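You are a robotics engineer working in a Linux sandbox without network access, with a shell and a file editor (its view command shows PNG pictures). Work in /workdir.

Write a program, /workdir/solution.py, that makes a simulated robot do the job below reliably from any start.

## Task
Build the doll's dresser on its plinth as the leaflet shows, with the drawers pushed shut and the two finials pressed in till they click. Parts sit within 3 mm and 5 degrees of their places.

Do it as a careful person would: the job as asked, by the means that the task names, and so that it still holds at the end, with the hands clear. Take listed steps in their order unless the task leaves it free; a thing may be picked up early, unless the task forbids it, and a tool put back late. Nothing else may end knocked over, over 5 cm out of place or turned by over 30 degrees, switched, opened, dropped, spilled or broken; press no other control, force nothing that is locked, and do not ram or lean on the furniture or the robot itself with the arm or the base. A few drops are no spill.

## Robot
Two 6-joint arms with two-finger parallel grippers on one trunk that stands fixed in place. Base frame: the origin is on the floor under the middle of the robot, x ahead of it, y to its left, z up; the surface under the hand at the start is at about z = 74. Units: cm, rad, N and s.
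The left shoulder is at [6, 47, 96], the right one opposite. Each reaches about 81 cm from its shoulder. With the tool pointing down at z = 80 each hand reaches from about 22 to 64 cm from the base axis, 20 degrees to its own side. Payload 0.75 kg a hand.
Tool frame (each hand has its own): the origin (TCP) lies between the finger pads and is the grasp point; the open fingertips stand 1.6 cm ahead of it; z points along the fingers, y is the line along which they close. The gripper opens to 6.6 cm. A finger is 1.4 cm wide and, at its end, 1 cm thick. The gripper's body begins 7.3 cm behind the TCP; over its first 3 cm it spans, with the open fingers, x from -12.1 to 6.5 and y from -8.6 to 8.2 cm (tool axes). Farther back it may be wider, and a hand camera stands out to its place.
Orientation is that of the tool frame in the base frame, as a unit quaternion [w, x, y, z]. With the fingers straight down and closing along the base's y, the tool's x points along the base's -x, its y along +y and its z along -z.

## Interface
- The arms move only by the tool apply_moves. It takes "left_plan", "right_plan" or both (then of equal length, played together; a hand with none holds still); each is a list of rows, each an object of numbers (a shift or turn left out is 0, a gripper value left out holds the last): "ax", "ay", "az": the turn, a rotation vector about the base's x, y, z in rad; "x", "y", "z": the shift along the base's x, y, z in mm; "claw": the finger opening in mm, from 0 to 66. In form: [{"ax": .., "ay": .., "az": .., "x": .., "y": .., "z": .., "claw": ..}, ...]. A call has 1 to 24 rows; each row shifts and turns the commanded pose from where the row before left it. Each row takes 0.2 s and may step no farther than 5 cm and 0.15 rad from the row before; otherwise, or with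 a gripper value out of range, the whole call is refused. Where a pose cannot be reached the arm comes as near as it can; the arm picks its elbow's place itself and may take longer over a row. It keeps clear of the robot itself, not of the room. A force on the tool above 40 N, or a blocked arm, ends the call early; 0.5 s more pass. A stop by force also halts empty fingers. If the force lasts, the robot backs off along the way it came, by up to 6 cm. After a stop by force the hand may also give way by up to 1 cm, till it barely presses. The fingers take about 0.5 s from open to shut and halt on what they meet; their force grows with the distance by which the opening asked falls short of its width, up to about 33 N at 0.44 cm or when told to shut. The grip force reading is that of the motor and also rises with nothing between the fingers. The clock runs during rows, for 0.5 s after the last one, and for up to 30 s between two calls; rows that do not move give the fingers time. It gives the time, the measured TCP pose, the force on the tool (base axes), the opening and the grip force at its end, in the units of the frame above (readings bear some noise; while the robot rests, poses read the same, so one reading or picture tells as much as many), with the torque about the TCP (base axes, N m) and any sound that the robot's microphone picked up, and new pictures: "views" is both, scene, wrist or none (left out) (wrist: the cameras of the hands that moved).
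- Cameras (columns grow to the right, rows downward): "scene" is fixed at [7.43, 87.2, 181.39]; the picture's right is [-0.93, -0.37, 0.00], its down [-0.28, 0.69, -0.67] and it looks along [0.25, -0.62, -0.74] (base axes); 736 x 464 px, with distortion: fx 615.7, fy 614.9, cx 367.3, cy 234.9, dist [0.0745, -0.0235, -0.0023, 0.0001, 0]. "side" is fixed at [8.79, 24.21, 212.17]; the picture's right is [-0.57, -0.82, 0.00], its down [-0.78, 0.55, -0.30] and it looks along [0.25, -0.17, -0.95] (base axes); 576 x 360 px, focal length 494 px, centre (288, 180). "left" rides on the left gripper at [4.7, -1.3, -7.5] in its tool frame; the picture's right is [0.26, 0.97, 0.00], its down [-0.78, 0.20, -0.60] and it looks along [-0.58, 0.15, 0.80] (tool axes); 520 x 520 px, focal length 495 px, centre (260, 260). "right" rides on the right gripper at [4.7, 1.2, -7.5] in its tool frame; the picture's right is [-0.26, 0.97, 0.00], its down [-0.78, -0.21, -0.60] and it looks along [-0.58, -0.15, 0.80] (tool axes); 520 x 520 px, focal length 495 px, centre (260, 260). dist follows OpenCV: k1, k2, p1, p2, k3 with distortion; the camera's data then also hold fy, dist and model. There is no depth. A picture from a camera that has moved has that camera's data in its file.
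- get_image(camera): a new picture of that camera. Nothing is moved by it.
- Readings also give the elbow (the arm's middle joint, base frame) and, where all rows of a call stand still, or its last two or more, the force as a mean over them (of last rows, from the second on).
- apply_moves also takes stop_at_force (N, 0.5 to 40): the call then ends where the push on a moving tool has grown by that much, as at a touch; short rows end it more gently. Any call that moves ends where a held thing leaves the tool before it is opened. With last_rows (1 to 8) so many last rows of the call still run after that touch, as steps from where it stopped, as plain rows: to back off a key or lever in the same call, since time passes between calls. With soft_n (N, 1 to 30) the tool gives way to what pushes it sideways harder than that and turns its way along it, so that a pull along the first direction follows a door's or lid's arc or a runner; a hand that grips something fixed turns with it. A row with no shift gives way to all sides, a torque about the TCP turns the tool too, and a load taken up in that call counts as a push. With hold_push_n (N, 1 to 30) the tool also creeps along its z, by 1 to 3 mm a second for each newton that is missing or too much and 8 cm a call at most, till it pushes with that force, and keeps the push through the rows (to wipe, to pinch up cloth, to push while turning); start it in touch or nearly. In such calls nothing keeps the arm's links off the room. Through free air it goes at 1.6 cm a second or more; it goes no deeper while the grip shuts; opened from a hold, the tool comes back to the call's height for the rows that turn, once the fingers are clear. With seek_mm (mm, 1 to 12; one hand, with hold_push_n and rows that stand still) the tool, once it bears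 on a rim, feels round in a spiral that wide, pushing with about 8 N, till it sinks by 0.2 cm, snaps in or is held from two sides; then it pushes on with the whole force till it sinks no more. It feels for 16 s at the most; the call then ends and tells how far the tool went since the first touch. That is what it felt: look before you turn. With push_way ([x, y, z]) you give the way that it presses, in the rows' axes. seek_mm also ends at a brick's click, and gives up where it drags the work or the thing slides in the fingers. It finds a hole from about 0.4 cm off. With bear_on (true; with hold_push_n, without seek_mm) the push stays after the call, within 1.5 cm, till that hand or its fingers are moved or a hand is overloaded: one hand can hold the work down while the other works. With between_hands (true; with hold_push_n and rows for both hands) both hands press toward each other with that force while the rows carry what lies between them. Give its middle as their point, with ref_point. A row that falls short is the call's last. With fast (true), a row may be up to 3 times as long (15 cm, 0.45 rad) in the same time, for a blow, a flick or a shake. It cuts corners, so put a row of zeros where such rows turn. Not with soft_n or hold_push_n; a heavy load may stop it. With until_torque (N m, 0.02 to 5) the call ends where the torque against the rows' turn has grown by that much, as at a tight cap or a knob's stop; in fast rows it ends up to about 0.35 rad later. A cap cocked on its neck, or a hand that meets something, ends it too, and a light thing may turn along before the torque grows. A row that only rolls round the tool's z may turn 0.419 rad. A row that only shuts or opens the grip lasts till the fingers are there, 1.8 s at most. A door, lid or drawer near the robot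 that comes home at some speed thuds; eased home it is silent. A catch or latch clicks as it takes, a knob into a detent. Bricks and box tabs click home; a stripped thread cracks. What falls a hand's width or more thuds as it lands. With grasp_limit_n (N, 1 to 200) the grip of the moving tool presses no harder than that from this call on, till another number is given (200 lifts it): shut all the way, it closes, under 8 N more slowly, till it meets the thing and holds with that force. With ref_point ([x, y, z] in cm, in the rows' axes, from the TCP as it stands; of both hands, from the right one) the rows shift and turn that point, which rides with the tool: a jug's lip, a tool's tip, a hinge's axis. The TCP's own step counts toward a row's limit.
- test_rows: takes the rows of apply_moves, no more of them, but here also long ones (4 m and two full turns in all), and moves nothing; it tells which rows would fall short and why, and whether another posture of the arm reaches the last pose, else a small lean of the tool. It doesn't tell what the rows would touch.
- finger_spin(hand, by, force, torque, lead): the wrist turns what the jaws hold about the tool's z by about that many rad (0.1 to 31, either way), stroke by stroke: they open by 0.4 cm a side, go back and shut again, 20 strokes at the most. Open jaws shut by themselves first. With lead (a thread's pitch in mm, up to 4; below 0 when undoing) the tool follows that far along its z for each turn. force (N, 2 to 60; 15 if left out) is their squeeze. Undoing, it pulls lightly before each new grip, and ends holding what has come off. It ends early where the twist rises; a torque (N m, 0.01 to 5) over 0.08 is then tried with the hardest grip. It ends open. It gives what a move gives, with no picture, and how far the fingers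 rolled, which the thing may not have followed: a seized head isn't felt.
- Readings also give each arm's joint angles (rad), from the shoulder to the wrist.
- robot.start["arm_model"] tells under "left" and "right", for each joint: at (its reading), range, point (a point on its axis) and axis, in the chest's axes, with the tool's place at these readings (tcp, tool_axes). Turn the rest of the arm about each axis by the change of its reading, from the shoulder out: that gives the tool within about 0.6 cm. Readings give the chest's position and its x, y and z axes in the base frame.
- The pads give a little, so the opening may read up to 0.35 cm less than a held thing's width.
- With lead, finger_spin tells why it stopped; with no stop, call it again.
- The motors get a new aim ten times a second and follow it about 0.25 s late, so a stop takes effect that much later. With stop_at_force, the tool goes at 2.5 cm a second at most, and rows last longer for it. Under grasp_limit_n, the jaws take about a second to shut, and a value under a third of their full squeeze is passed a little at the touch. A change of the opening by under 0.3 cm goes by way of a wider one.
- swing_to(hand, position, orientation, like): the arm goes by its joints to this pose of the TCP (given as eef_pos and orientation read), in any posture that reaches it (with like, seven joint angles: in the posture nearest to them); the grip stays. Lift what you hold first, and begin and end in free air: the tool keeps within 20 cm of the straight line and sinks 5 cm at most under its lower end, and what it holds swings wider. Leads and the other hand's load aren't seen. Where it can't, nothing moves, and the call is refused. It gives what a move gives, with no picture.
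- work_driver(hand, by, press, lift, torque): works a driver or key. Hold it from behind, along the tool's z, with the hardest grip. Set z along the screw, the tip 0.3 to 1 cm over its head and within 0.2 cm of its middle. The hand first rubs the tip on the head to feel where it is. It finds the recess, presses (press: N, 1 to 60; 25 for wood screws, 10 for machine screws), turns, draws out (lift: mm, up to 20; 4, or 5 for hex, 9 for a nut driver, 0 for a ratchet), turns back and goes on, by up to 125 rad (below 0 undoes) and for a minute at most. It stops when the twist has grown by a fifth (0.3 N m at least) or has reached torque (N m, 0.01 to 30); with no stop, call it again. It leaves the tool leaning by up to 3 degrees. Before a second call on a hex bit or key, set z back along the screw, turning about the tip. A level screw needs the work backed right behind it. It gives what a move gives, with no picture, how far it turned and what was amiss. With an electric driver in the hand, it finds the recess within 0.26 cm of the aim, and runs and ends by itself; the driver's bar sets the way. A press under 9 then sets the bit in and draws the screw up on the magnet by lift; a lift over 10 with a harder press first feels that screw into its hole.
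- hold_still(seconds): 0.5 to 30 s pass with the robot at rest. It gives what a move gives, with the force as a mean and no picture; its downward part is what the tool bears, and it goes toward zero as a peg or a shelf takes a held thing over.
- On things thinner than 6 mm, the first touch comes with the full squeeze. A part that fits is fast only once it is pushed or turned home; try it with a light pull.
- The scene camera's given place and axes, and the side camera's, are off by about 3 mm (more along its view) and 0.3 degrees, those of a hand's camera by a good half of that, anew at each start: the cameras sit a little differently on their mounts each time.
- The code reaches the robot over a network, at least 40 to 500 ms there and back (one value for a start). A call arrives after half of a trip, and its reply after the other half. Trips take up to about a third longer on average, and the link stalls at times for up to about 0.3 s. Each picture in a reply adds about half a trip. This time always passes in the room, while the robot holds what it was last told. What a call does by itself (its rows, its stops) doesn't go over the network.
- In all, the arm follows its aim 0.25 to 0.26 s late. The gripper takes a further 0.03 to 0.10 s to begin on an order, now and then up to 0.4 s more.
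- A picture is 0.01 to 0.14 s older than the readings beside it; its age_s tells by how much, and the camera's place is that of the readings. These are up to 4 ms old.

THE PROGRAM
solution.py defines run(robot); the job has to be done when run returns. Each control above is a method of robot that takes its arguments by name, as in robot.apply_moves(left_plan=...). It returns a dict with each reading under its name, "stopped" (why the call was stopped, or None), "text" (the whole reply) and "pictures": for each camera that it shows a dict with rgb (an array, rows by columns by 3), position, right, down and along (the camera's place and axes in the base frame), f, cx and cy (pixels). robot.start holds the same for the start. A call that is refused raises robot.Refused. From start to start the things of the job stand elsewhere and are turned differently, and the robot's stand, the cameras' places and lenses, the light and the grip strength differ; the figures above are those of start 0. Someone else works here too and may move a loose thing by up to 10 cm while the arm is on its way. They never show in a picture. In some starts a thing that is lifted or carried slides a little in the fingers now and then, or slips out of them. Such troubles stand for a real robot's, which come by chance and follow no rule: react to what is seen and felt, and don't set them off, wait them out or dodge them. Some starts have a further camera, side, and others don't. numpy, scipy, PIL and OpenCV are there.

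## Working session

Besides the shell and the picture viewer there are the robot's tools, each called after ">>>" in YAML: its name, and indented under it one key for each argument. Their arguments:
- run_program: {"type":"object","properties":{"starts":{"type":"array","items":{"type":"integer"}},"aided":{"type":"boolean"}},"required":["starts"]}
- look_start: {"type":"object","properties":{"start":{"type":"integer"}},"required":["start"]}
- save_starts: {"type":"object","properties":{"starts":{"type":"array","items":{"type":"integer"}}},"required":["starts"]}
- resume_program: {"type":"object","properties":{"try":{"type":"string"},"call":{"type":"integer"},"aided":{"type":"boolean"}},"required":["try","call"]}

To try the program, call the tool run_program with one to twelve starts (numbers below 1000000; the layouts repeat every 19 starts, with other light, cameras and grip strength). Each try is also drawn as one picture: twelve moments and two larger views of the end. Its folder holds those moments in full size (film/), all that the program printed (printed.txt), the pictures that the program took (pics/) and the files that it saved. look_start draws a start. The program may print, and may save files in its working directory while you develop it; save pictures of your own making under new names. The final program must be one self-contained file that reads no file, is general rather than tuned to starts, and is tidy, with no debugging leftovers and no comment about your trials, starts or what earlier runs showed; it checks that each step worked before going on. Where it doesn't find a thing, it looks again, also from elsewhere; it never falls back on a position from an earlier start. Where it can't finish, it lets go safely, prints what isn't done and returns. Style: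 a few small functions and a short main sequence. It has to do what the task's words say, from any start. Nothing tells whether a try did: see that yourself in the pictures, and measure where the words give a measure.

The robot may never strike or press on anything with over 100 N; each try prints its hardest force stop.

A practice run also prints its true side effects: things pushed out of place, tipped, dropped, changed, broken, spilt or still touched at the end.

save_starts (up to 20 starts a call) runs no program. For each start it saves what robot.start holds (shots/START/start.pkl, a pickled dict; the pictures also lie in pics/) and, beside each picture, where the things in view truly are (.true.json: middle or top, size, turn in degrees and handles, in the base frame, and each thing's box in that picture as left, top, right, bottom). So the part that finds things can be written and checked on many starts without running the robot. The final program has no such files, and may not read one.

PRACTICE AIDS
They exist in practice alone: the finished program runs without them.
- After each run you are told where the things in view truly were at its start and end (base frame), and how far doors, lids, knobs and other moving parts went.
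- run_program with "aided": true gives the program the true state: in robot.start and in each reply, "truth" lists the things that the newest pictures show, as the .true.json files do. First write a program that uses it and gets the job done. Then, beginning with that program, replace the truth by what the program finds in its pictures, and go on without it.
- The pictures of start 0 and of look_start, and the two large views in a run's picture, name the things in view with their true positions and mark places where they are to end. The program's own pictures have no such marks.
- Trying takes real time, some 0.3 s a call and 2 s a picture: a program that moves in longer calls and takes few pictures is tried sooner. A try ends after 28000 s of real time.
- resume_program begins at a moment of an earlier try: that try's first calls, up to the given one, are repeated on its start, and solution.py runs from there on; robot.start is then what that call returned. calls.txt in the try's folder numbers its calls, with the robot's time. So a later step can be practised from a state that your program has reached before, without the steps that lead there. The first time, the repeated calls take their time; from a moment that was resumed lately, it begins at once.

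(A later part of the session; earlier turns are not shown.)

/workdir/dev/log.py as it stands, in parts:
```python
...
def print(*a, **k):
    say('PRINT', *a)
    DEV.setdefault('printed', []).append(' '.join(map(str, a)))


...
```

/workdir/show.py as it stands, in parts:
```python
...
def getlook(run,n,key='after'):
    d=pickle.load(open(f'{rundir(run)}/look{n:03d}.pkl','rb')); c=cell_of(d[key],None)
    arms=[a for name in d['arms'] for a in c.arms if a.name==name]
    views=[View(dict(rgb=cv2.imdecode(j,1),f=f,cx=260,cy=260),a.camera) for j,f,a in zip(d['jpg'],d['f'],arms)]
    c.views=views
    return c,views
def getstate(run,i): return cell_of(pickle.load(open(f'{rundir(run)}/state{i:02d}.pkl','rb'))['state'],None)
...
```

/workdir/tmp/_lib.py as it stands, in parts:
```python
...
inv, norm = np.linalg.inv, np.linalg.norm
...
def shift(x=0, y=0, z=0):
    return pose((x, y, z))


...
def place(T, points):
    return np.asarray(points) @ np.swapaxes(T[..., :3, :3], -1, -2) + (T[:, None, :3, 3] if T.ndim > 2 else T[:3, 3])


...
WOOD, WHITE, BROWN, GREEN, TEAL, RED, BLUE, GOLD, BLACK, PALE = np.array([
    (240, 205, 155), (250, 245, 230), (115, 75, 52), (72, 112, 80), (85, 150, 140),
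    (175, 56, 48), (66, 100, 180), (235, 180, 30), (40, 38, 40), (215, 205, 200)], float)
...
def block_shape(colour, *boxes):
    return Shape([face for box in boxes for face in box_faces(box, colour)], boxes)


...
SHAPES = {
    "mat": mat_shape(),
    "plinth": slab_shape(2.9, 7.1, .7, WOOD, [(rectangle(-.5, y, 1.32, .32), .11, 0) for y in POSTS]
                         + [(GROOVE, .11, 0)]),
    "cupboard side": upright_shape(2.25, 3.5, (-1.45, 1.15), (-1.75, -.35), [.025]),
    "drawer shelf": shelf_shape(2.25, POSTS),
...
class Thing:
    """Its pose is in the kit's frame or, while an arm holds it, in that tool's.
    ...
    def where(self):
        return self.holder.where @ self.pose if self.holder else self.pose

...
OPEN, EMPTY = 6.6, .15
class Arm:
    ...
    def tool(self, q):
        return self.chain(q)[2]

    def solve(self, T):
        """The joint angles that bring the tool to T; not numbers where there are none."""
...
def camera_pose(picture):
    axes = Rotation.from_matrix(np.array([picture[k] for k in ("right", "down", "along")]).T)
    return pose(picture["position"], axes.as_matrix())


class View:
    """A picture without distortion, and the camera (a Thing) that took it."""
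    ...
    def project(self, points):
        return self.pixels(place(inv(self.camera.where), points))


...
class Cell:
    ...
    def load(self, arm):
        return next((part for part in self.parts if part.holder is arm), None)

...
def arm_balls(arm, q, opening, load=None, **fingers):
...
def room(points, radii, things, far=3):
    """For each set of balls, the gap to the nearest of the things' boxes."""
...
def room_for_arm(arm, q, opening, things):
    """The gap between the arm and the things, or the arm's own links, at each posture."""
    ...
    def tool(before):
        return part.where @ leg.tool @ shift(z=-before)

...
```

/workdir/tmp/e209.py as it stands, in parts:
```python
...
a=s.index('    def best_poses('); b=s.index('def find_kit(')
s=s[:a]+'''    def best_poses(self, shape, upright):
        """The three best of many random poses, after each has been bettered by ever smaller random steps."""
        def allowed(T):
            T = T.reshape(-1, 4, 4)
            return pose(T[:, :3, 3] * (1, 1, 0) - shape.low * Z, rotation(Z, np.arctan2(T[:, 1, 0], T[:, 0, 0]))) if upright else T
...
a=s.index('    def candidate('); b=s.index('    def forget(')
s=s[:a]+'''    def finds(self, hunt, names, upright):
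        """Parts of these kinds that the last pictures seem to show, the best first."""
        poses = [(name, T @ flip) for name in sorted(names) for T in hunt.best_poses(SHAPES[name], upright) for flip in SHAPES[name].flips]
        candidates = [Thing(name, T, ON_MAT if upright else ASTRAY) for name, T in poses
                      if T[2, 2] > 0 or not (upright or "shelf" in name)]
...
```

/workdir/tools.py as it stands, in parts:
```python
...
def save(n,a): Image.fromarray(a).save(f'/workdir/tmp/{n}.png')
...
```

```bash
cd /workdir && cat src/e_vision.py; cat tmp/t120.py; cat tmp/tally.py; cat f.sh lg.sh
```

```text
# ---------------------------------------------------------------- seeing

Drawing = collections.namedtuple("Drawing", "near face colours normals patches owners hidden")
Edges = collections.namedtuple("Edges", "owner point normal tints contrast clarity width worth slack")
Fit = collections.namedtuple("Fit", "doubts edges_in_view edges_found")
HUE_FIRST = np.eye(3) - .6 / 3


def camera_pose(picture):
    axes = Rotation.from_matrix(np.array([picture[k] for k in ("right", "down", "along")]).T)
    return pose(picture["position"], axes.as_matrix())


class View:
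    """A picture without distortion, and the camera (a Thing) that took it."""

    def __init__(self, picture, camera):
        self.rgb, self.camera, self.f = picture["rgb"], camera, picture["f"]
        self.centre = np.array([picture["cx"], picture["cy"]]) - .5
        if "dist" in picture:
            lens = [np.array([(self.f, 0, self.centre[0]), (0, fy, self.centre[1]), (0, 0, 1)])
                    for fy in (picture["fy"], self.f)]
            self.rgb = cv2.undistort(self.rgb, lens[0], np.array(picture["dist"]), None, lens[1])
        self.size = np.array(self.rgb.shape[1::-1])

    def halved(self):
        rgb = cv2.resize(self.rgb, None, fx=.5, fy=.5, interpolation=cv2.INTER_AREA)
        return View(dict(rgb=rgb, f=self.f / 2, **dict(zip(("cx", "cy"), (self.centre + .5) / 2))), self.camera)

    def pixels(self, local):
        return local[..., :2] / local[..., 2:] * self.f + self.centre

    def project(self, points):
        return self.pixels(place(inv(self.camera.where), points))


def before_lens(corners, nearest=1.5):
    if corners[:, 2].min() > nearest:
        return corners
    kept = []
    for a, b in zip(corners, np.roll(corners, -1, 0)):
        kept += [a] if a[2] > nearest else []
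        kept += [a + (b - a) * (nearest - a[2]) / (b[2] - a[2])] if (a[2] > nearest) != (b[2] > nearest) else []
    return np.reshape(kept, (-1, 3))


def draw(view, things):
    """Which face each pixel should show (0: none), its inverse depth, and where the robot is in the way."""
    near, face = np.zeros(view.size[::-1], np.float32), np.zeros(view.size[::-1], np.int32)
    u, v = [((np.arange(n) - c) / view.f).astype(np.float32) for n, c in zip(view.size, view.centre)]
    colours, facing, patches, owners = [np.full((1, 3), np.nan)], [np.zeros((1, 3))], [[0]], [-1]
    for index, thing in enumerate(things):
        shape, M = thing.shape, inv(view.camera.where) @ thing.where
        normals, first = shape.normals @ M[:3, :3].T, len(owners)
        offsets = (normals * place(M, shape.anchors)).sum(1)
        colours.append(shape.colours * (.6 + .4 * shape.normals @ thing.where[2, :3]).clip(.35)[:, None])
        facing.append(normals)
        patches.append(first + shape.patches)
        owners += [index] * len(normals)
        corners = place(M, shape.starts)
        if (corners[:, :2] > corners[:, 2:] * (u[-1], v[-1])).all(0).any() or \
                (corners[:, :2] < corners[:, 2:] * (u[0], v[0])).all(0).any():
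            continue
        for i in np.flatnonzero(offsets < -1e-6):
            rings = [view.pixels(r) for r in (before_lens(place(M, r)) for r in shape.rings[i]) if len(r) > 2]
            if not rings:
                continue
            (x0, y0), (x1, y1) = np.clip([rings[0].min(0), rings[0].max(0) + 2], 0, view.size).astype(int)
            if x1 > x0 and y1 > y0:
                outline = [np.round((r - (x0, y0)) * 16).astype(np.int32) for r in rings]
                inside = cv2.fillPoly(np.zeros((y1 - y0, x1 - x0), np.uint8), outline, 1, shift=4)
                a, b, c = (normals[i] / offsets[i]).astype(np.float32)
                plane = a * u[x0:x1] + (b * v[y0:y1, None] + c)
                front = (inside > 0) & (plane > near[y0:y1, x0:x1])
                near[y0:y1, x0:x1][front], face[y0:y1, x0:x1][front] = plane[front], first + i
    owners = np.array(owners)
    robot = np.array([is_robot(thing) for thing in things] + [False])[owners][face]
    hidden = cv2.dilate(robot.astype(np.uint8), np.ones((11, 11))) > 0
    return Drawing(near, face, np.vstack(colours), np.vstack(facing), np.concatenate(patches), owners, hidden)


def is_robot(thing):
    return thing.holder is not None and thing.doubt is None


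def tint(rgb):
    """Colour without brightness, as two numbers."""
    r, g, b = np.moveaxis(np.log(np.float32(rgb) + 12), -1, 0)
    return np.stack([r - g, (r + g) / 2 - b], -1)


def edge_samples(view, shape, M):
    """Points along the edges of a shape that stands at M before the camera, about 5 pixels apart,
    with the number of the edge that each lies on."""
    ends = [view.pixels(np.maximum(place(M, end), (-np.inf, -np.inf, 5))) for end in (shape.starts, shape.ends)]
    counts = np.clip(norm(ends[1] - ends[0], axis=1) / 5 + .6, 0, 150).astype(int)
    edge = np.repeat(np.arange(len(counts)), counts)
    share = (np.arange(len(edge)) - np.repeat(np.cumsum(counts) - counts, counts) + .5) / counts[edge]
    return shape.starts[edge] + share[:, None] * (shape.ends - shape.starts)[edge], edge


def visible_edges(view, things):
    """Points on the things' edges that the view should show, with the colours on their two sides.
    Inside corners are left out, as shadows blur them."""
    drawing, found = draw(view, things), []
    patch = drawing.patches[drawing.face]
    for index, thing in enumerate(things):
        if is_robot(thing) or thing.name == "table":
            continue
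        shape, M = thing.shape, inv(view.camera.where) @ thing.where
        points, edge = edge_samples(view, shape, M)
        local = place(M, points)
        at = view.pixels(np.maximum(local, (-np.inf, -np.inf, 1)))
        keep = (local[:, 2] > 2) & (at > 5).all(1) & (at < view.size - 6).all(1)
        points, edge, local, at = points[keep], edge[keep], local[keep], at[keep]
        along = unit(shape.ends - shape.starts)[edge] @ M[:3, :3].T
        normal = unit(view.pixels(local + .01 * along) - at)[:, ::-1] * (-1, 1)
        far_in, inner, outer, far_out = [tuple(np.round(at + d * normal).astype(int).T[::-1])
                                         for d in (-2.5, -1.5, 1.5, 2.7)]
        own, beyond = shape.face_of[edge] + np.argmax(drawing.owners == index), drawing.face[outer]
        keep = (patch[inner] == drawing.patches[own]) & (patch[inner] == patch[far_in]) & ~drawing.hidden[inner]
        keep &= (patch[outer] != patch[inner]) & (patch[outer] == patch[far_out])
        keep &= ((drawing.normals[own] * local).sum(1) < 0) & (drawing.near[outer] * (local[:, 2] - .25) < 1)
        parallel = (drawing.normals[own] * drawing.normals[beyond]).sum(1) > .8
        keep &= ~parallel | (drawing.near[outer] * (local[:, 2] + .4) < 1) \
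            | (norm(unit(drawing.colours[own]) - unit(drawing.colours[beyond]), axis=1) > .03)
        rays = np.c_[(np.transpose(far_out[::-1]) - view.centre) / view.f, np.ones(len(own))]
        proud = ((rays - drawing.near[far_out][:, None] * local) * drawing.normals[own]).sum(1)
        keep &= proud < 1e-5 + .1 * parallel * drawing.near[far_out]
        faces = np.c_[drawing.face[far_in], beyond]
        found.append([a[keep] for a in (np.full(len(edge), index), points, at, normal, faces, local[:, 2])])
    owner, points, at, normals, faces, depths = map(np.concatenate, zip(*found))
    across = at[:, None, None] + np.multiply.outer((-1, 1), np.arange(3, 20))[..., None] * normals[:, None, None]
    across = np.clip(np.round(across).astype(int), 0, view.size - 1)
    widths = 3 + np.cumprod(patch[across[..., 1], across[..., 0]] == drawing.patches[faces, None], 2).sum(2).min(1)
    rays = unit(np.c_[(at - view.centre) / view.f, np.ones(len(at))])
    glancing = (drawing.normals[faces] * rays[:, None]).sum(2, keepdims=True) > -.15
    sides = np.where(glancing, np.nan, drawing.colours[faces])
    cast = (tint(view.rgb[::4, ::4]) - tint(drawing.colours)[drawing.face[::4, ::4]])[~drawing.hidden[::4, ::4]]
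    tints = tint(sides) + np.nanmedian(np.vstack([cast, (0, 0)]), axis=0).clip(-.15, .15)
    contrast = np.nan_to_num(np.log((sides[:, 1] + 12) / (sides[:, 0] + 12))) @ HUE_FIRST
    hued = norm(tints[:, 0] - tints[:, 1], axis=1) > .2
    clarity = np.where(hued, 1, np.clip(2 * norm(contrast, axis=1), .12, .6))
    worth = np.where(hued, 1, np.where(drawing.owners[faces[:, 1]] == owner, .8 * clarity, .7))
    slack = 1.1 + .02 * view.f / depths
    return Edges(owner, points, normals, tints, contrast, clarity, np.where(hued, np.inf, widths), worth, slack)


def edge_points(things, edges):
    poses = np.array([thing.where for thing in things])[edges.owner]
    return (poses[:, :3, :3] @ edges.point[..., None])[..., 0] + poses[:, :3, 3]


def match(view, things, edges, radius):
    """For each edge point the best fitting edge of the picture within radius pixels, and its strength."""
    if not len(edges.owner):
        return np.zeros((0, 2)), np.zeros(0)
    at, steps = view.project(edge_points(things, edges)), np.arange(-radius - 2.5, radius + 2.51, .5)
    grid = np.float32(at[:, None] + steps[:, None] * edges.normal[:, None])
    smooth = cv2.GaussianBlur(np.float32(view.rgb), (0, 0), max(.7, radius / 10))
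    colours = cv2.remap(smooth, grid, None, cv2.INTER_LINEAR, borderMode=cv2.BORDER_REPLICATE)
    change = (colours[:, 2:] - colours[:, :-2])[:, 3:-3]
    likeness = (unit(change / (colours[:, 4:-4] + 12) @ HUE_FIRST) * unit(edges.contrast)[:, None]).sum(2)
    tints, lit, clarity = tint(colours), np.clip((colours.mean(2) - 15) / 30, 0, 1), edges.clarity[:, None]
    likeness += (likeness > 0) * (1 - likeness) * .6 * (1 - np.minimum(lit[:, :-8], lit[:, 8:]))
    strength = norm(change, axis=2) * (clarity * np.maximum(likeness, 0) ** 2 + .3 * (1 - clarity))
    leeway = .07 + .2 * np.square(edges.tints).sum(2)
    off_colour = sum(lit[side] * np.nan_to_num(np.square(tints[side] - edges.tints[:, [k]]).sum(2) / leeway[:, [k]])
                     for k, side in enumerate((np.s_[:, :-10], np.s_[:, 10:])))
    before, here, after, offsets = strength[:, :-2], strength[:, 1:-1], strength[:, 2:], steps[5:-5]
    trust = np.maximum(np.exp(-off_colour), .1) * np.clip((here - 2) / 20, 0, 1.5)
    merit = ((here >= before) & (here > after)) * trust * np.exp(-(offsets / radius) ** 2)
    best = np.arange(len(at)), merit.argmax(1)
    between = .25 * (before - after)[best] / np.minimum((before + after - 2 * here)[best], -1e-6)
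    offset = offsets[best[1]] + np.clip(between, -.5, .5)
    return at + offset[:, None] * edges.normal, (merit[best] > 0) * (edges.width >= radius) * np.minimum(trust[best], 1)


def misses_and_slopes(view, things, edges, targets, free):
    """How far in pixels each edge point lies off its match, and how that changes with each free number."""
    points, C = edge_points(things, edges), view.camera.where
    local = place(inv(C), points)
    miss = ((targets - view.pixels(local)) * edges.normal).sum(1)
    slope = np.c_[edges.normal, -(edges.normal * local[:, :2]).sum(1) / local[:, 2]] * view.f / local[:, 2:] @ C[:3, :3].T
    columns = []
    for body in free:
        carries = np.array([body in (thing, thing.holder) for thing in things], float)[edges.owner]
        carries -= body in (view.camera, view.camera.holder)
        columns.append(carries[:, None] * np.c_[slope, np.cross(points - body.where[:3, 3], slope)] @ body.twists())
    return miss, np.hstack(columns)


def fit(views, things, free, rounds=((14, 9), (6, 4), (3,)), together=0):
    """Moves the free arms, cameras and things, within their doubts and along a step that they may take together,
    till their edges lie on the pictures'. Gives the doubts that remain and counts the edges that took part."""
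    prior = inv(block_diag(*[body.doubt for body in free]) + np.outer(together, together))
    cuts = np.cumsum([len(body.doubt) for body in free])
    for radii in rounds:
        outlines = [visible_edges(view, things) for view in views]
        for radius in radii:
            matches = [match(view, things, edges, radius) for view, edges in zip(views, outlines)]
            for _ in range(3):
                weight, pull = prior.copy(), -prior @ np.concatenate([body.from_home() for body in free])
                tally = np.zeros((2, len(things)))
                for view, edges, (targets, strength) in zip(views, outlines, matches):
                    miss, slopes = misses_and_slopes(view, things, edges, targets, free)
                    weighted = slopes.T * (strength / (1 + (miss / (radius / 5)) ** 2) / max(2, radius / 3) ** 2)
                    weight, pull = weight + weighted @ slopes, pull + weighted @ miss
                    hits, worth = (abs(miss) < edges.slack) & (strength > .05), edges.worth * slopes.any(1)
                    tally += [np.bincount(edges.owner, worth * counted, len(things)) for counted in (1, hits)]
                for body, step in zip(free, np.split(np.linalg.solve(weight, pull), cuts)):
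                    body.nudge(step)
    for thing, counts in zip(things, tally.T):
        if thing in free:
            thing.edges_in_view, thing.edges_found = counts
    doubts, spans = inv(weight), np.split(np.arange(len(weight)), cuts[:-1])
    return Fit([doubts[np.ix_(span, span)] for span in spans], *tally.sum(1))


def rough_aim(view, things, body):
    """The step of body, which carries the camera, that best lays a blurred drawing on the picture."""
    def detail(rgb):
        small = np.log(cv2.resize(rgb.astype(np.float32), None, fx=.5, fy=.5, interpolation=cv2.INTER_AREA) + 20)
        return cv2.GaussianBlur(small, (0, 0), .8) - cv2.GaussianBlur(small, (0, 0), 4)

    half, C = view.halved(), view.camera.where
    drawing = draw(half, things)
    riding = np.array([thing.holder is body for thing in things] + [False])[drawing.owners][drawing.face]
    usable = cv2.erode(np.uint8(~(drawing.hidden | riding))[::2, ::2], np.ones((5, 5)))[..., None]
    expected = detail(np.nan_to_num(drawing.colours, nan=150)[drawing.face]) * usable
    actual = cv2.copyMakeBorder(detail(half.rgb) * usable, *[20] * 4, cv2.BORDER_CONSTANT)
    twists, ahead = body.twists(), C[:3, 3] + 30 * C[:3, 2] - body.where[:3, 3]
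    slide = C[:3, :2].T @ (twists[:3] + np.cross(twists[3:].T, ahead).T) * -view.f / 4 / 30
    slopes = np.vstack([slide, np.degrees(C[:3, 2] @ twists[3:])])
    doubt = slopes @ body.doubt @ slopes.T + np.eye(3) * .3
    rolls = np.linspace(-2.4, 2.4, 9) * np.sqrt(doubt[2, 2])
    changes = np.array([(x, y, roll) for roll in rolls for y in range(-20, 21) for x in range(-20, 21)])
    rolled = [cv2.warpAffine(expected, cv2.getRotationMatrix2D(tuple(half.centre / 2), roll, 1), expected.shape[1::-1])
              for roll in rolls]
    merit = np.ravel([cv2.matchTemplate(actual, drawn, cv2.TM_CCORR) for drawn in rolled])
    merit *= np.exp(-(changes @ inv(doubt) * changes).sum(1) / 80)
    return body.doubt @ slopes.T @ inv(doubt) @ changes[merit.argmax()]

"""lengthwise check: false adoptions on plain looks, and recovery from injected slides"""
import sys,time,os,glob,re; sys.path.insert(0,'/workdir')
from show import *
cv2.setNumThreads(1)
def lw(p): return np.eye(3)[(p.shape.high-p.shape.low).argmax()]
def ends(c,p):
    b=best_rival(c,p,[p.pose@shift(*far*lw(p)) for far in both(.5,1,1.6)])
    return b
rng=np.random.default_rng(1)
for run in sys.argv[2:]:
    lines=open(rundir(run)+'/log.txt').read().splitlines()
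    for i,l in enumerate(lines[:-1]):
        m=re.search(r' look(\d+) ',l); k=re.search(r'\]\s+([a-z ]+) (\d+)/(\d+) (at|togo) ',lines[i+1])
        if not(m and k): continue
        n,name=int(m[1]),k[1]
        if name in ('finial',) or 'drawer'==name[-6:]: continue
        if sys.argv[1]!='all' and name not in ('plate shelf','drawer shelf') and rng.random()>.3: continue
        c,views=getlook(run,n)
        ps=[p for p in c.parts if p.name==name and p.goal is None and abs(p.edges_found-int(k[2]))<.6 and abs(p.edges_in_view-int(k[3]))<.6]
        if not ps or ps[0].doubt is not None and not (ps[0].holder or ps[0].lying or ps[0].doubt is IN_HOLDER): continue
        p=ps[0]; t=time.time(); b=ends(c,p); t=time.time()-t
        d=(inv(p.pose)@b.pose)[:3,3]@lw(p)
        txt=f"{run[-3:]}:{n} {name[:12]:12} {'held' if p.holder else 'lies'} {p.edges_found:.0f}/{p.edges_in_view:.0f} rival {b.edges_found:.0f}/{b.edges_in_view:.0f} d {d:+.2f} {'ADOPT' if b.clearly_seen and b.fits_better_than(p) else ''} {t:.1f}s"
        good=p.pose; far=rng.choice((-1,1))*rng.uniform(.5,1.4)
        p.expect(good@shift(*far*lw(p)),p.doubt,p.holder); c.study(views)
        e0=(inv(good)@p.pose)[:3,3]@lw(p); s0=f'{p.edges_found:.0f}/{p.edges_in_view:.0f}'
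        if p.holder: refind(c,p,slips(p))
        e1=(inv(good)@p.pose)[:3,3]@lw(p)
        b=ends(c,p); ad=b.clearly_seen and b.fits_better_than(p); e2=(inv(good)@b.pose)[:3,3]@lw(p)
        print(txt,f"| slid {far:+.1f} -> {e0:+.2f} {s0} refind {e1:+.2f} rival {e2:+.2f} {b.edges_found:.0f}/{b.edges_in_view:.0f} {'adopt' if ad else ''}",flush=True)
"""per start and step: gate pushes / presses / mishaps"""
import sys,glob,re
for d in sorted(glob.glob(f'/workdir/runs/{sys.argv[1]}_*'),key=lambda d:int(d.split('start')[1])):
    L=open(d+'/log.txt').read().splitlines(); out=[]; cur=None; phase=''
    for l in L:
        m=re.search(r'=== STEP (\d+)',l)
        if m: cur=dict(i=int(m.group(1)),g=0,p=0,m=0,h=0,l=0); out.append(cur)
        if cur is None: continue
        m=re.match(r'\[\d+ \d+s\] (\w+)',l)
        if m: phase=m.group(1)
        if phase in ('fit_in','pass_gate') and ' looking' not in l and re.search(r' togo ',l): cur['g']+=1
        if re.search(r's\] press ',l): cur['p']+=1
        if 'Trying again' in l: cur['m']+=1
        if re.search(r's\] hand_over',l): cur['h']+=1
        if re.search(r's\] lay_down',l): cur['l']+=1
    print(d.split('start')[1],' '.join(f"{o['i']}:{o['g']}"+'p'*o['p']+'h'*o['h']+'l'*o['l']+'!'*o['m'] for o in out), L[-1].split(']')[0]+']')
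#!/bin/bash
# f.sh RUN fromcall tocall [width] : compact log between calls
awk -v a=$2 -v b=$3 '{n=substr($1,2)+0} n>=a&&n<=b' runs/$1*/log.txt | grep -v "joints allow" | sed -E 's/ +/ /g; s/changed [^t]*//; s/plate shelf/ps/g; s/rack side/rs/g; s/drawer shelf/ds/g; s/cupboard side/cs/g; s/^\[([0-9]+) [0-9]+s\]/\1/; s/true-est/T/; s/ F \[.*open/ o/; s/; the commanded.*//' | cut -c1-${4:-130}
#!/bin/bash
# lg.sh RUN_START fromstep [lines] [width]
awk -v s="=== STEP $2 " 'index($0,s){f=1} f' runs/$1*/log.txt | grep -v 'joints allow' | head -${3:-60} | cut -c1-${4:-190} | sed -E 's/ +/ /g'
```

View /workdir/start0/pics/000_scene.png

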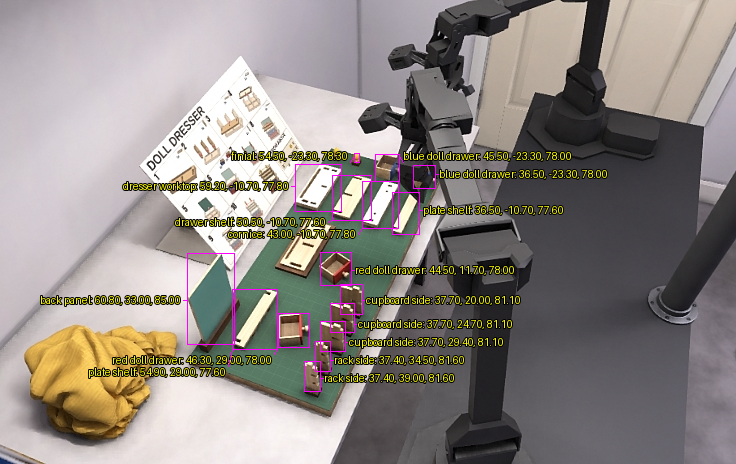

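```bash
cd /workdir && ls shots | head -40 | tr '\n' ' '; echo; python3 - <<'E'
import json,glob,os
kit={'plinth','dresser plinth','cupboard side','drawer shelf','dresser worktop','back panel','red doll drawer','blue doll drawer','rack side','plate shelf','cornice','finial'}
for s in range(19):
    seen={}
    for f in glob.glob(f'shots/{s}/**/*.true.json',recursive=True):
        d=json.load(open(f))
        for t in (d if isinstance(d,list) else d.get('things',d.get('truth',[]))):
            if t['name'] not in kit: seen[t['name']]=(t.get('centre') or t.get('top'),t.get('size'))
    print(s,seen)
E
grep -n "stopped\|force" runs/025_start118/log.txt | cut -c1-330 | head
```

```text
0 1 10 11 12 13 14 15 16 17 18 2 3 4 5 6 7 8 9 
0 {}
1 {}
2 {}
3 {}
4 {}
5 {}
6 {}
7 {}
8 {}
9 {}
10 {}
11 {}
12 {}
13 {}
14 {}
15 {}
16 {}
17 {}
18 {}
21:[19 95s]    MISHAP in travel the left arm stopped: injected drop
163:[134 657s]    MISHAP in travel the left arm stopped: injected drop
221:[188 965s]    !! apply_moves stopped in row 6 (left hand): the force on the tool passed its limit at 59 N (the readings are from after the stop); the commanded pose is now the measured one ['stopped in row 6 (left hand): the force on the tool passed its limit at 59 N (the readings are from after the stop); the commanded pose
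222:[188 965s]    MISHAP in travel the left arm stopped: stopped in row 6 (left hand): the force on the tool passed its limit at 59 N (the readings are from after the stop); the commanded pose is now the measured one
223:[188 965s]    MISHAP in view_closely the left arm stopped: stopped in row 6 (left hand): the force on the tool passed its limit at 59 N (the readings are from after the stop); the commanded pose is now the measured one
295:[241 1158s]    MISHAP in travel the left arm stopped: out of reach
296:[241 1158s]    MISHAP in view_closely the left arm stopped: out of reach
```

```bash
cd /workdir && python3 - <<'E'
from PIL import Image
ims=[Image.open(f'shots/{s}/pics/000_scene.png').convert('RGB').resize((368,232)) for s in range(19)]
W=Image.new('RGB',(368*4,232*5))
for i,m in enumerate(ims): W.paste(m,(368*(i%4),232*(i//4)))
W.save('tmp/a.png')
E
./f.sh 025_start118 180 190 200; python3 - <<'E'
import pickle,sys
sys.path.insert(0,'/workdir')
from show import *
M=pickle.load(open('runs/025_start118/moves.pkl','rb'))
print(len(M))
E
sed -n 221p runs/025_start118/log.txt | cut -c300-900; cat show.py | head -40
```

```text
180 look53 r -0.3 -0.7 -1.0|-0.1 -0.0 -0.1 all 895/928
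180 search ['cs'] -> [] clues []
180 look_down_on -18 0
182 look54 l -0.2 +0.9 -0.8|+0.3 -0.0 -0.1 all 584/601
182 search ['cs'] -> [] clues []
182 look_down_on 6 0
184 look55 l +0.4 +0.4 +0.6|+0.0 -0.3 -0.0 all 461/473
184 search ['cs'] -> [] clues []
184 look_down_on -4 38
186 look56 l +0.8 +0.7 +1.7|-0.2 -0.3 +0.1 all 348/373
186 search ['cs'] -> [] clues [[9.8, 46.7, 1.1]]
186 view_closely [ 9.8 46.7 1.1] 0
187 MISHAP in view_closely no view for the right camera
187 view_closely [ 9.8 46.7 1.1] -35
188 !! apply_moves stopped in row 6 (left hand): the force on the tool passed its limit at 59 N (the readings are from after the stop)
188 MISHAP in travel the left arm stopped: stopped in row 6 (left hand): the force on the tool passed its limit at 59 N (the readings are from after the stop)
188 MISHAP in view_closely the left arm stopped: stopped in row 6 (left hand): the force on the tool passed its limit at 59 N (the readings are from after the stop)
188 view_closely [ 9.8 46.7 1.1] 35
190 MISHAP in view_closely no view for the right camera
190 look_down_on -4 -38
262
e stop); the commanded pose is now the measured one'] {'left_ft_force': [-6.6, -6.1, 3.0], 'left_grip_force': 0.0, 'right_ft_force': [0.9, 0.2, -0.4], 'right_grip_force': 0.0}
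"""show.py RUN n1 n2 ... : overlays of looks (after fit); -b before; -r raw"""
from lib import *
import glob
exec(open('/workdir/dev/log.py').read().split('_look, _photo')[0])
print=_print
def rundir(r): return sorted(glob.glob(f'/workdir/runs/{r}*'))[0]
def getlook(run,n,key='after'):
    d=pickle.load(open(f'{rundir(run)}/look{n:03d}.pkl','rb')); c=cell_of(d[key],None)
    arms=[a for name in d['arms'] for a in c.arms if a.name==name]
    views=[View(dict(rgb=cv2.imdecode(j,1),f=f,cx=260,cy=260),a.camera) for j,f,a in zip(d['jpg'],d['f'],arms)]
    c.views=views
    return c,views
def getstate(run,i): return cell_of(pickle.load(open(f'{rundir(run)}/state{i:02d}.pkl','rb'))['state'],None)
if __name__=='__main__':
    a=sys.argv[2:]; ns=[int(x) for x in a if x[0]!='-']; ims=[];lab=[]; k=2 if '-2' in a else 1
    for n in ns:
        c,views=getlook(sys.argv[1],n,'before' if '-b' in a else 'after')
        for v in views:
            ims.append(np.rot90(up(v.rgb,k),2) if '-r' in a else overlay(v,c.scenery(),k)); lab.append(f'{n}{v.camera.holder.name[0]}')
    sheet('a',ims,min(len(ims),3 if k==1 else 2),lab)
```

View /workdir/tmp/a.png

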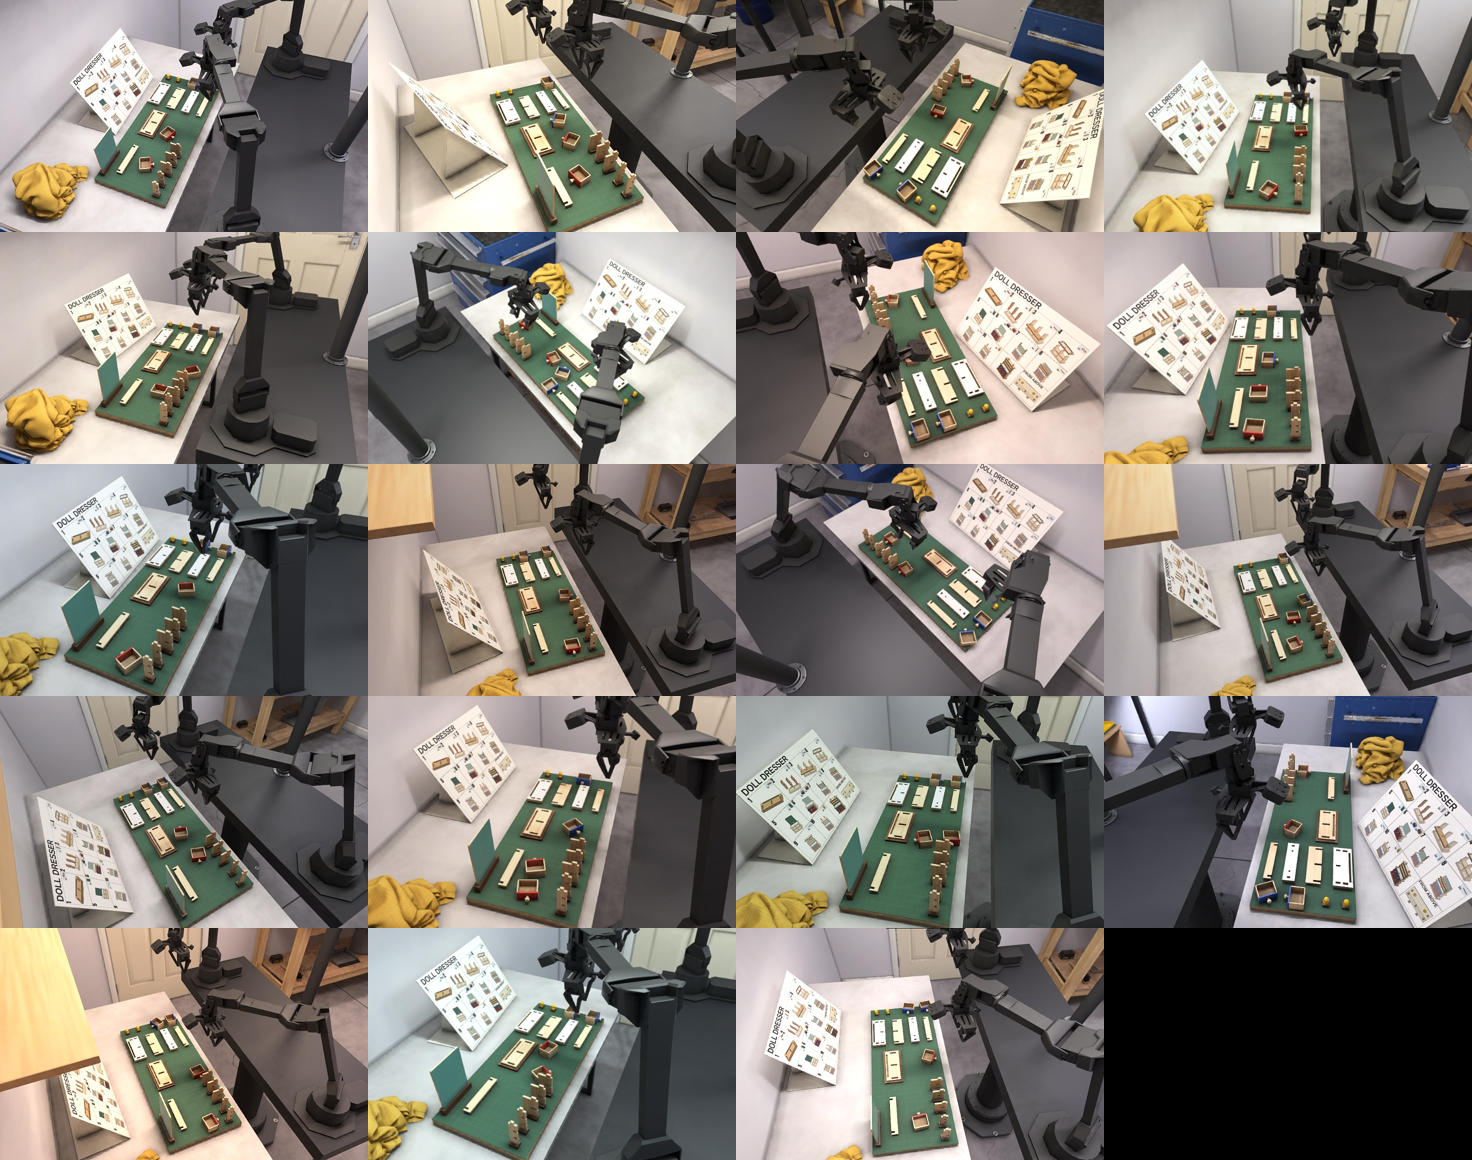

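```bash
cd /workdir && export OMP_NUM_THREADS=1 OPENBLAS_NUM_THREADS=1 && cat > tmp/t121.py <<'E'
import sys,glob; sys.path.insert(0,'/workdir')
from show import *
c,v=getlook('025_start118',57)
a=c.arms[0]; print('kit',a.kit[:3,3])
for T in a.snags:
    q=a.solve(T); P,r=arm_balls(a,q,OPEN)
    print(T[:3,3],T[:3,2],q); i=(P[0,:,1]+r).argmax(); print(' max y',P[0,i],r[i]); print(np.c_[P[0],r].round(1)[[0,4,5,8,9,-7,-5,-1]])
for d in sorted(glob.glob('runs/024_*')):
    c=getstate(d[5:],16); M=pickle.load(open(d+'/moves.pkl','rb'))
    out=[]
    for a in c.arms:
        Q=np.vstack([m[3] for m in M if m[0]=='move' and m[1]==a.name])
        P,r=arm_balls(a,Q[::2],OPEN); P=P[:,:-10]; r=r[:-10]
        y=(abs(P[...,1])+r); z=P[...,2]-r
        out.append(f"{a.name[0]} ymax {y.max():.0f} low-z at y>45 {np.where(y>45,z,99).min():.0f} y>50 {np.where(y>50,z,99).min():.0f} y>55 {np.where(y>55,z,99).min():.0f} x>5&y>40 {np.where((y>40)&(P[...,0]+r>5),z,99).min():.0f} xmax {(P[...,0]+r).max():.0f} zmax {(P[...,2]+r).max():.0f}")
    print(d[-3:],c.arms[0].kit[:2,3].round(),*out)
E
python3 tmp/t121.py
```

```text
kit [48.77 17.92 76.19]
[-13.76  21.16  13.41] [ 0.08 -0.02 -1.  ] [ 0.27 -0.06  2.21  0.    0.91  0.27]
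 max y [-42.2   28.97  30.09] 6.0
[[-14.1  15.4  22.2   2.9]
 [-14.1  27.4  21.9   2.9]
 [ -5.7  21.4  25.4   4. ]
 [-15.1  21.5  29.4   3.8]
 [-15.4  21.6  33.3   4. ]
 [-39.6  28.2  49.8   6. ]
 [-32.7  26.4  45.1   4.5]
 [-18.8  22.6  35.7   4.5]]
[-15.59  16.61  11.89] [ 0.23 -0.01 -0.97] [ 0.5  -0.1   2.34 -0.16  0.7  -2.53]
 max y [-42.68  28.85  30.14] 6.0
[[-18.   22.7  20.1   2.9]
 [-18.   10.7  20.2   2.9]
 [-27.   16.7  20.8   4. ]
 [-19.3  16.7  27.5   3.8]
 [-20.2  16.8  31.3   4. ]
 [-41.   27.9  49.9   6. ]
 [-35.   24.7  44.6   4.5]
 [-23.2  18.4  34.    4.5]]
[ 0.03 55.79 11.5 ] [ 0.67 -0.74 -0.02] [-0.94  0.98  1.3   1.42  1.71  0.75]
 max y [-13.45  70.55  11.99] 4.0
[[ -1.3  66.2  12.    2.9]
 [-10.2  58.2  10.7   2.9]
 [ -7.   64.9   2.8   4. ]
 [-10.8  67.6  11.9   3.8]
 [-13.5  70.6  12.    4. ]
 [-27.   52.1  31.4   6. ]
 [-23.1  57.4  25.8   4.5]
 [-15.4  67.9  14.8   4.5]]Traceback (most recent call last):
  File "/workdir/tmp/t121.py", line 9, in <module>
    c=getstate(d[5:],16); M=pickle.load(open(d+'/moves.pkl','rb'))
  File "/workdir/show.py", line 13, in getstate
    def getstate(run,i): return cell_of(pickle.load(open(f'{rundir(run)}/state{i:02d}.pkl','rb'))['state'],None)
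                                                    ~~~~^^^^^^^^^^^^^^^^^^^^^^^^^^^^^^^^^^^^^^^^
FileNotFoundError: [Errno 2] No such file or directory: '/workdir/runs/024_start100/state16.pkl'
```

```bash
cd /workdir && export OMP_NUM_THREADS=1 OPENBLAS_NUM_THREADS=1 && sed -i 's/getstate(d\[5:\],16)/getstate(d[5:],3)/; s/^for T in a.snags:/for T in []:/' tmp/t121.py && python3 tmp/t121.py
```

```text
kit [48.77 17.92 76.19]
100 [49.  3.] l ymax 47 low-z at y>45 15 y>50 99 y>55 99 x>5&y>40 6 xmax 17 zmax 68 r ymax 61 low-z at y>45 7 y>50 8 y>55 16 x>5&y>40 9 xmax 16 zmax 57
102 [54.  2.] l ymax 54 low-z at y>45 1 y>50 1 y>55 99 x>5&y>40 6 xmax 18 zmax 60 r ymax 58 low-z at y>45 -0 y>50 0 y>55 16 x>5&y>40 -0 xmax 19 zmax 54
103 [55.  7.] l ymax 55 low-z at y>45 6 y>50 6 y>55 99 x>5&y>40 6 xmax 16 zmax 72 r ymax 57 low-z at y>45 -0 y>50 0 y>55 7 x>5&y>40 -0 xmax 20 zmax 55
104 [49.  2.] l ymax 51 low-z at y>45 3 y>50 4 y>55 99 x>5&y>40 14 xmax 17 zmax 57 r ymax 53 low-z at y>45 -0 y>50 0 y>55 99 x>5&y>40 -0 xmax 18 zmax 57
110 [54. 12.] l ymax 47 low-z at y>45 15 y>50 99 y>55 99 x>5&y>40 14 xmax 16 zmax 65 r ymax 60 low-z at y>45 16 y>50 25 y>55 28 x>5&y>40 2 xmax 14 zmax 57
111 [54.  2.] l ymax 54 low-z at y>45 6 y>50 7 y>55 99 x>5&y>40 6 xmax 16 zmax 61 r ymax 55 low-z at y>45 -0 y>50 -0 y>55 99 x>5&y>40 -0 xmax 17 zmax 56
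113 [59.  7.] l ymax 54 low-z at y>45 6 y>50 7 y>55 99 x>5&y>40 6 xmax 15 zmax 56 r ymax 55 low-z at y>45 2 y>50 26 y>55 36 x>5&y>40 1 xmax 13 zmax 55
t95 [54.  8.] l ymax 55 low-z at y>45 6 y>50 7 y>55 99 x>5&y>40 6 xmax 16 zmax 75 r ymax 57 low-z at y>45 -1 y>50 0 y>55 7 x>5&y>40 -1 xmax 15 zmax 67
t96 [49.  8.] l ymax 46 low-z at y>45 18 y>50 99 y>55 99 x>5&y>40 16 xmax 16 zmax 73 r ymax 56 low-z at y>45 -1 y>50 -0 y>55 35 x>5&y>40 -1 xmax 19 zmax 55
t97 [49.  2.] l ymax 57 low-z at y>45 3 y>50 4 y>55 15 x>5&y>40 3 xmax 20 zmax 55 r ymax 53 low-z at y>45 -0 y>50 0 y>55 99 x>5&y>40 -0 xmax 18 zmax 54
t98 [54. 13.] l ymax 52 low-z at y>45 9 y>50 11 y>55 99 x>5&y>40 9 xmax 16 zmax 54 r ymax 61 low-z at y>45 7 y>50 8 y>55 28 x>5&y>40 2 xmax 14 zmax 57
t99 [49. 18.] l ymax 40 low-z at y>45 99 y>50 99 y>55 99 x>5&y>40 99 xmax 17 zmax 68 r ymax 66 low-z at y>45 17 y>50 23 y>55 26 x>5&y>40 13 xmax 12 zmax 55
```

```bash
cd /workdir && export OMP_NUM_THREADS=1 OPENBLAS_NUM_THREADS=1 && cat > tmp/t122.py <<'E'
import sys,glob; sys.path.insert(0,'/workdir')
from show import *
OFF={0:(0,0),2:(-5,-5),5:(-5,-5),6:(5,10),15:(0,5),4:(-5,10),10:(-5,-5)}
ims=[]
for s in (0,2,5,6,15,4):
    st=pickle.load(open(f'shots/{s}/start.pkl','rb')); p=st['pictures']['scene']
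    kit=shift(54+OFF[s][0],7.5+OFF[s][1],76.5)
    v=View(p,Thing('camera',inv(kit)@camera_pose(p))); im=v.rgb.copy()
    for box,col in (((8,30,39,58,-2,9),(255,0,0)),((-30,40,57,100,-2,20),(0,255,0))):
        sh=block_shape(PALE,box)
        for a,b in zip(sh.starts,sh.ends):
            P=np.linspace(a,b,40); L=place(inv(v.camera.where),P); P=v.project(P[L[:,2]>20])
            cv2.polylines(im,[np.int32(P)],False,col,1)
    ims.append(im)
Image=__import__('PIL.Image').Image
Image.fromarray(np.vstack([np.hstack(ims[i:i+2]) for i in (0,2,4)])).save('tmp/a.png')
E
python3 tmp/t122.py
```

```text
(no output)
```

View /workdir/tmp/a.png

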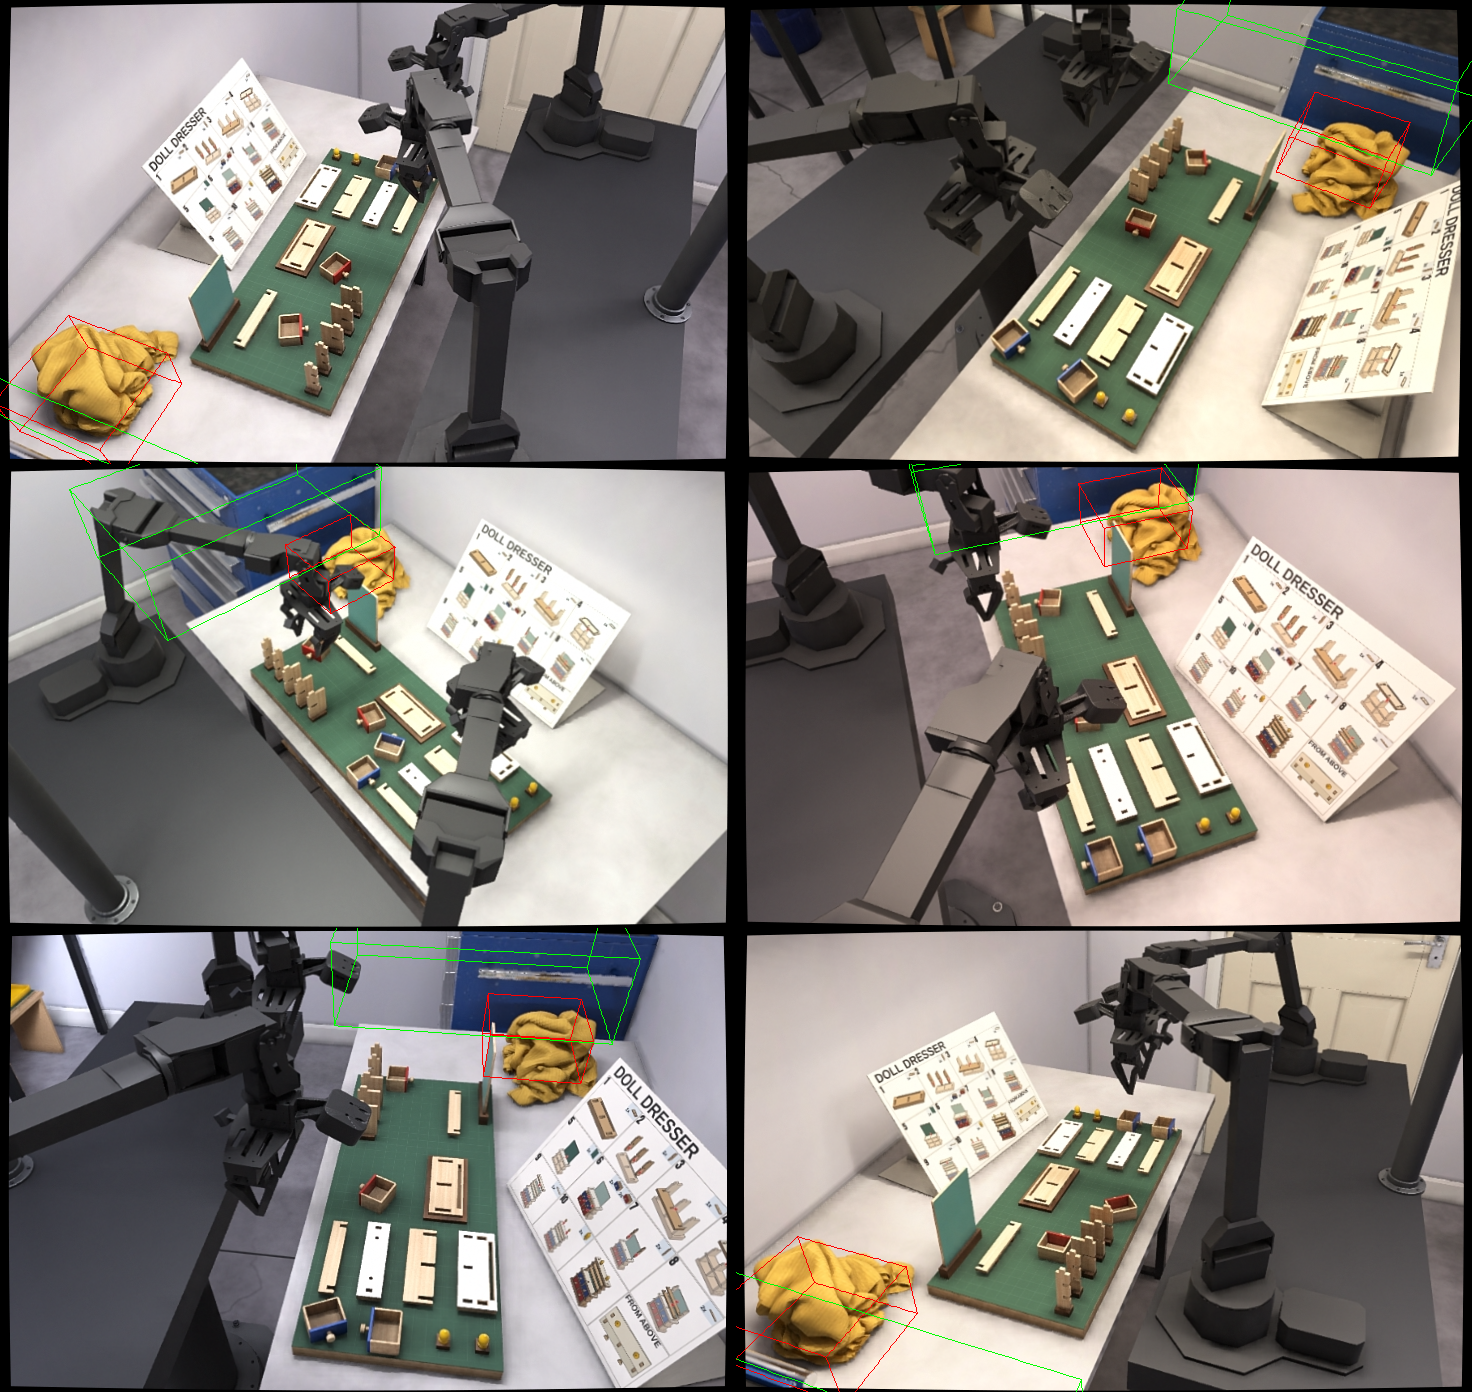

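```bash
cd /workdir && export OMP_NUM_THREADS=1 OPENBLAS_NUM_THREADS=1 && cat > tmp/t121.py <<'E'
import sys,glob; sys.path.insert(0,'/workdir')
from show import *
SHAPES['cloth']=block_shape(PALE,(12,33,34,55,-2,8)); SHAPES['chest']=block_shape(PALE,(-8,40,56,100,-2,27))
for d in sorted(glob.glob('runs/024_*')+glob.glob('runs/022_*')):
    c=getstate(d[5:],3); M=pickle.load(open(d+'/moves.pkl','rb'))
    a=c.arms[0]; out=[]
    moves=[m for m in M if m[0]=='move' and m[1]==a.name]
    for n in ('cloth','chest'):
        g=[room_for_arm(a,m[3][::2],OPEN,[Thing(n,np.eye(4))]).min() for m in moves]
        g=[room(*arm_balls(a,m[3][::2],OPEN),[Thing(n,np.eye(4))],9).min() for m in moves]
        i=np.argmin(g); out.append(f"{n} {g[i]:.1f} {moves[i][9]} at {a.tool(moves[i][3][-1])[:3,3].round()}")
    print(d[-3:],c.arms[0].kit[:2,3].round(),*out)
E
python3 tmp/t121.py
```

```text
t57 [54.  7.] cloth 1.3 take at [ 7. 30. 12.] chest 1.4 travel at [ 7. 33. 14.]
t58 [48.  8.] cloth 2.1 travel at [-5. 30.  6.] chest 9.0 travel at [-19.  29.  21.]
t59 [49.  3.] cloth 1.0 travel at [ 7. 34. 13.] chest -0.6 travel at [ 7. 34. 13.]
t60 [54. 13.] cloth 3.1 take at [ 7. 30. 12.] chest 4.1 take at [ 7. 31. 13.]
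t61 [49. 17.] cloth 8.1 None at [ 1. 23.  5.] chest 9.0 travel at [-19.  29.  21.]
t62 [49.  2.] cloth 5.5 take at [ 1. 26.  2.] chest 9.0 travel at [-18.  28.  21.]
t63 [59. 18.] cloth 8.9 take at [ 1. 21.  2.] chest 9.0 travel at [-19.  29.  20.]
t64 [54.  2.] cloth 1.5 take at [ 7. 30. 12.] chest 1.5 take at [ 7. 31. 13.]
t66 [49.  3.] cloth 5.5 take at [ 1. 26.  2.] chest 4.9 travel at [-9. 33.  6.]
t72 [53. 12.] cloth 5.5 take at [ 1. 26.  2.] chest 9.0 travel at [-16.  24.  23.]
t73 [54.  3.] cloth 9.0 travel at [-19.  29.  21.] chest 9.0 travel at [-19.  29.  21.]
t75 [59.  7.] cloth 3.4 None at [ 6. 30. 15.] chest 1.6 travel at [ 6. 33. 14.]
100 [49.  3.] cloth 4.0 None at [ 1. 27.  5.] chest 9.0 travel at [-18.  29.  20.]
102 [54.  2.] cloth 1.5 take at [ 7. 30. 12.] chest 1.6 travel at [ 7. 33. 14.]
103 [55.  7.] cloth 1.3 None at [ 7. 30. 16.] chest 1.5 travel at [ 7. 33. 14.]
104 [49.  2.] cloth 5.5 take at [ 1. 26.  2.] chest 4.6 travel at [-9. 33.  6.]
110 [54. 12.] cloth 5.6 take at [ 1. 26.  2.] chest 9.0 travel at [-18.  28.  22.]
111 [54.  2.] cloth 1.7 take at [ 7. 30. 12.] chest 1.6 travel at [ 7. 33. 14.]
113 [59.  7.] cloth 3.4 None at [ 7. 30. 15.] chest 1.6 travel at [ 6. 33. 14.]
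t95 [54.  8.] cloth 1.4 take at [ 7. 30. 12.] chest 1.3 travel at [ 7. 33. 14.]
t96 [49.  8.] cloth 4.9 take at [ 1. 26.  2.] chest 9.0 travel at [-18.  29.  21.]
t97 [49.  2.] cloth 0.8 take at [ 7. 32. 12.] chest -0.7 travel at [ 7. 34. 13.]
t98 [54. 13.] cloth 3.3 take at [ 7. 30. 12.] chest 4.5 take at [ 7. 31. 13.]
t99 [49. 18.] cloth 8.1 take at [ 1. 23.  2.] chest 9.0 travel at [-16.  25.  23.]
```

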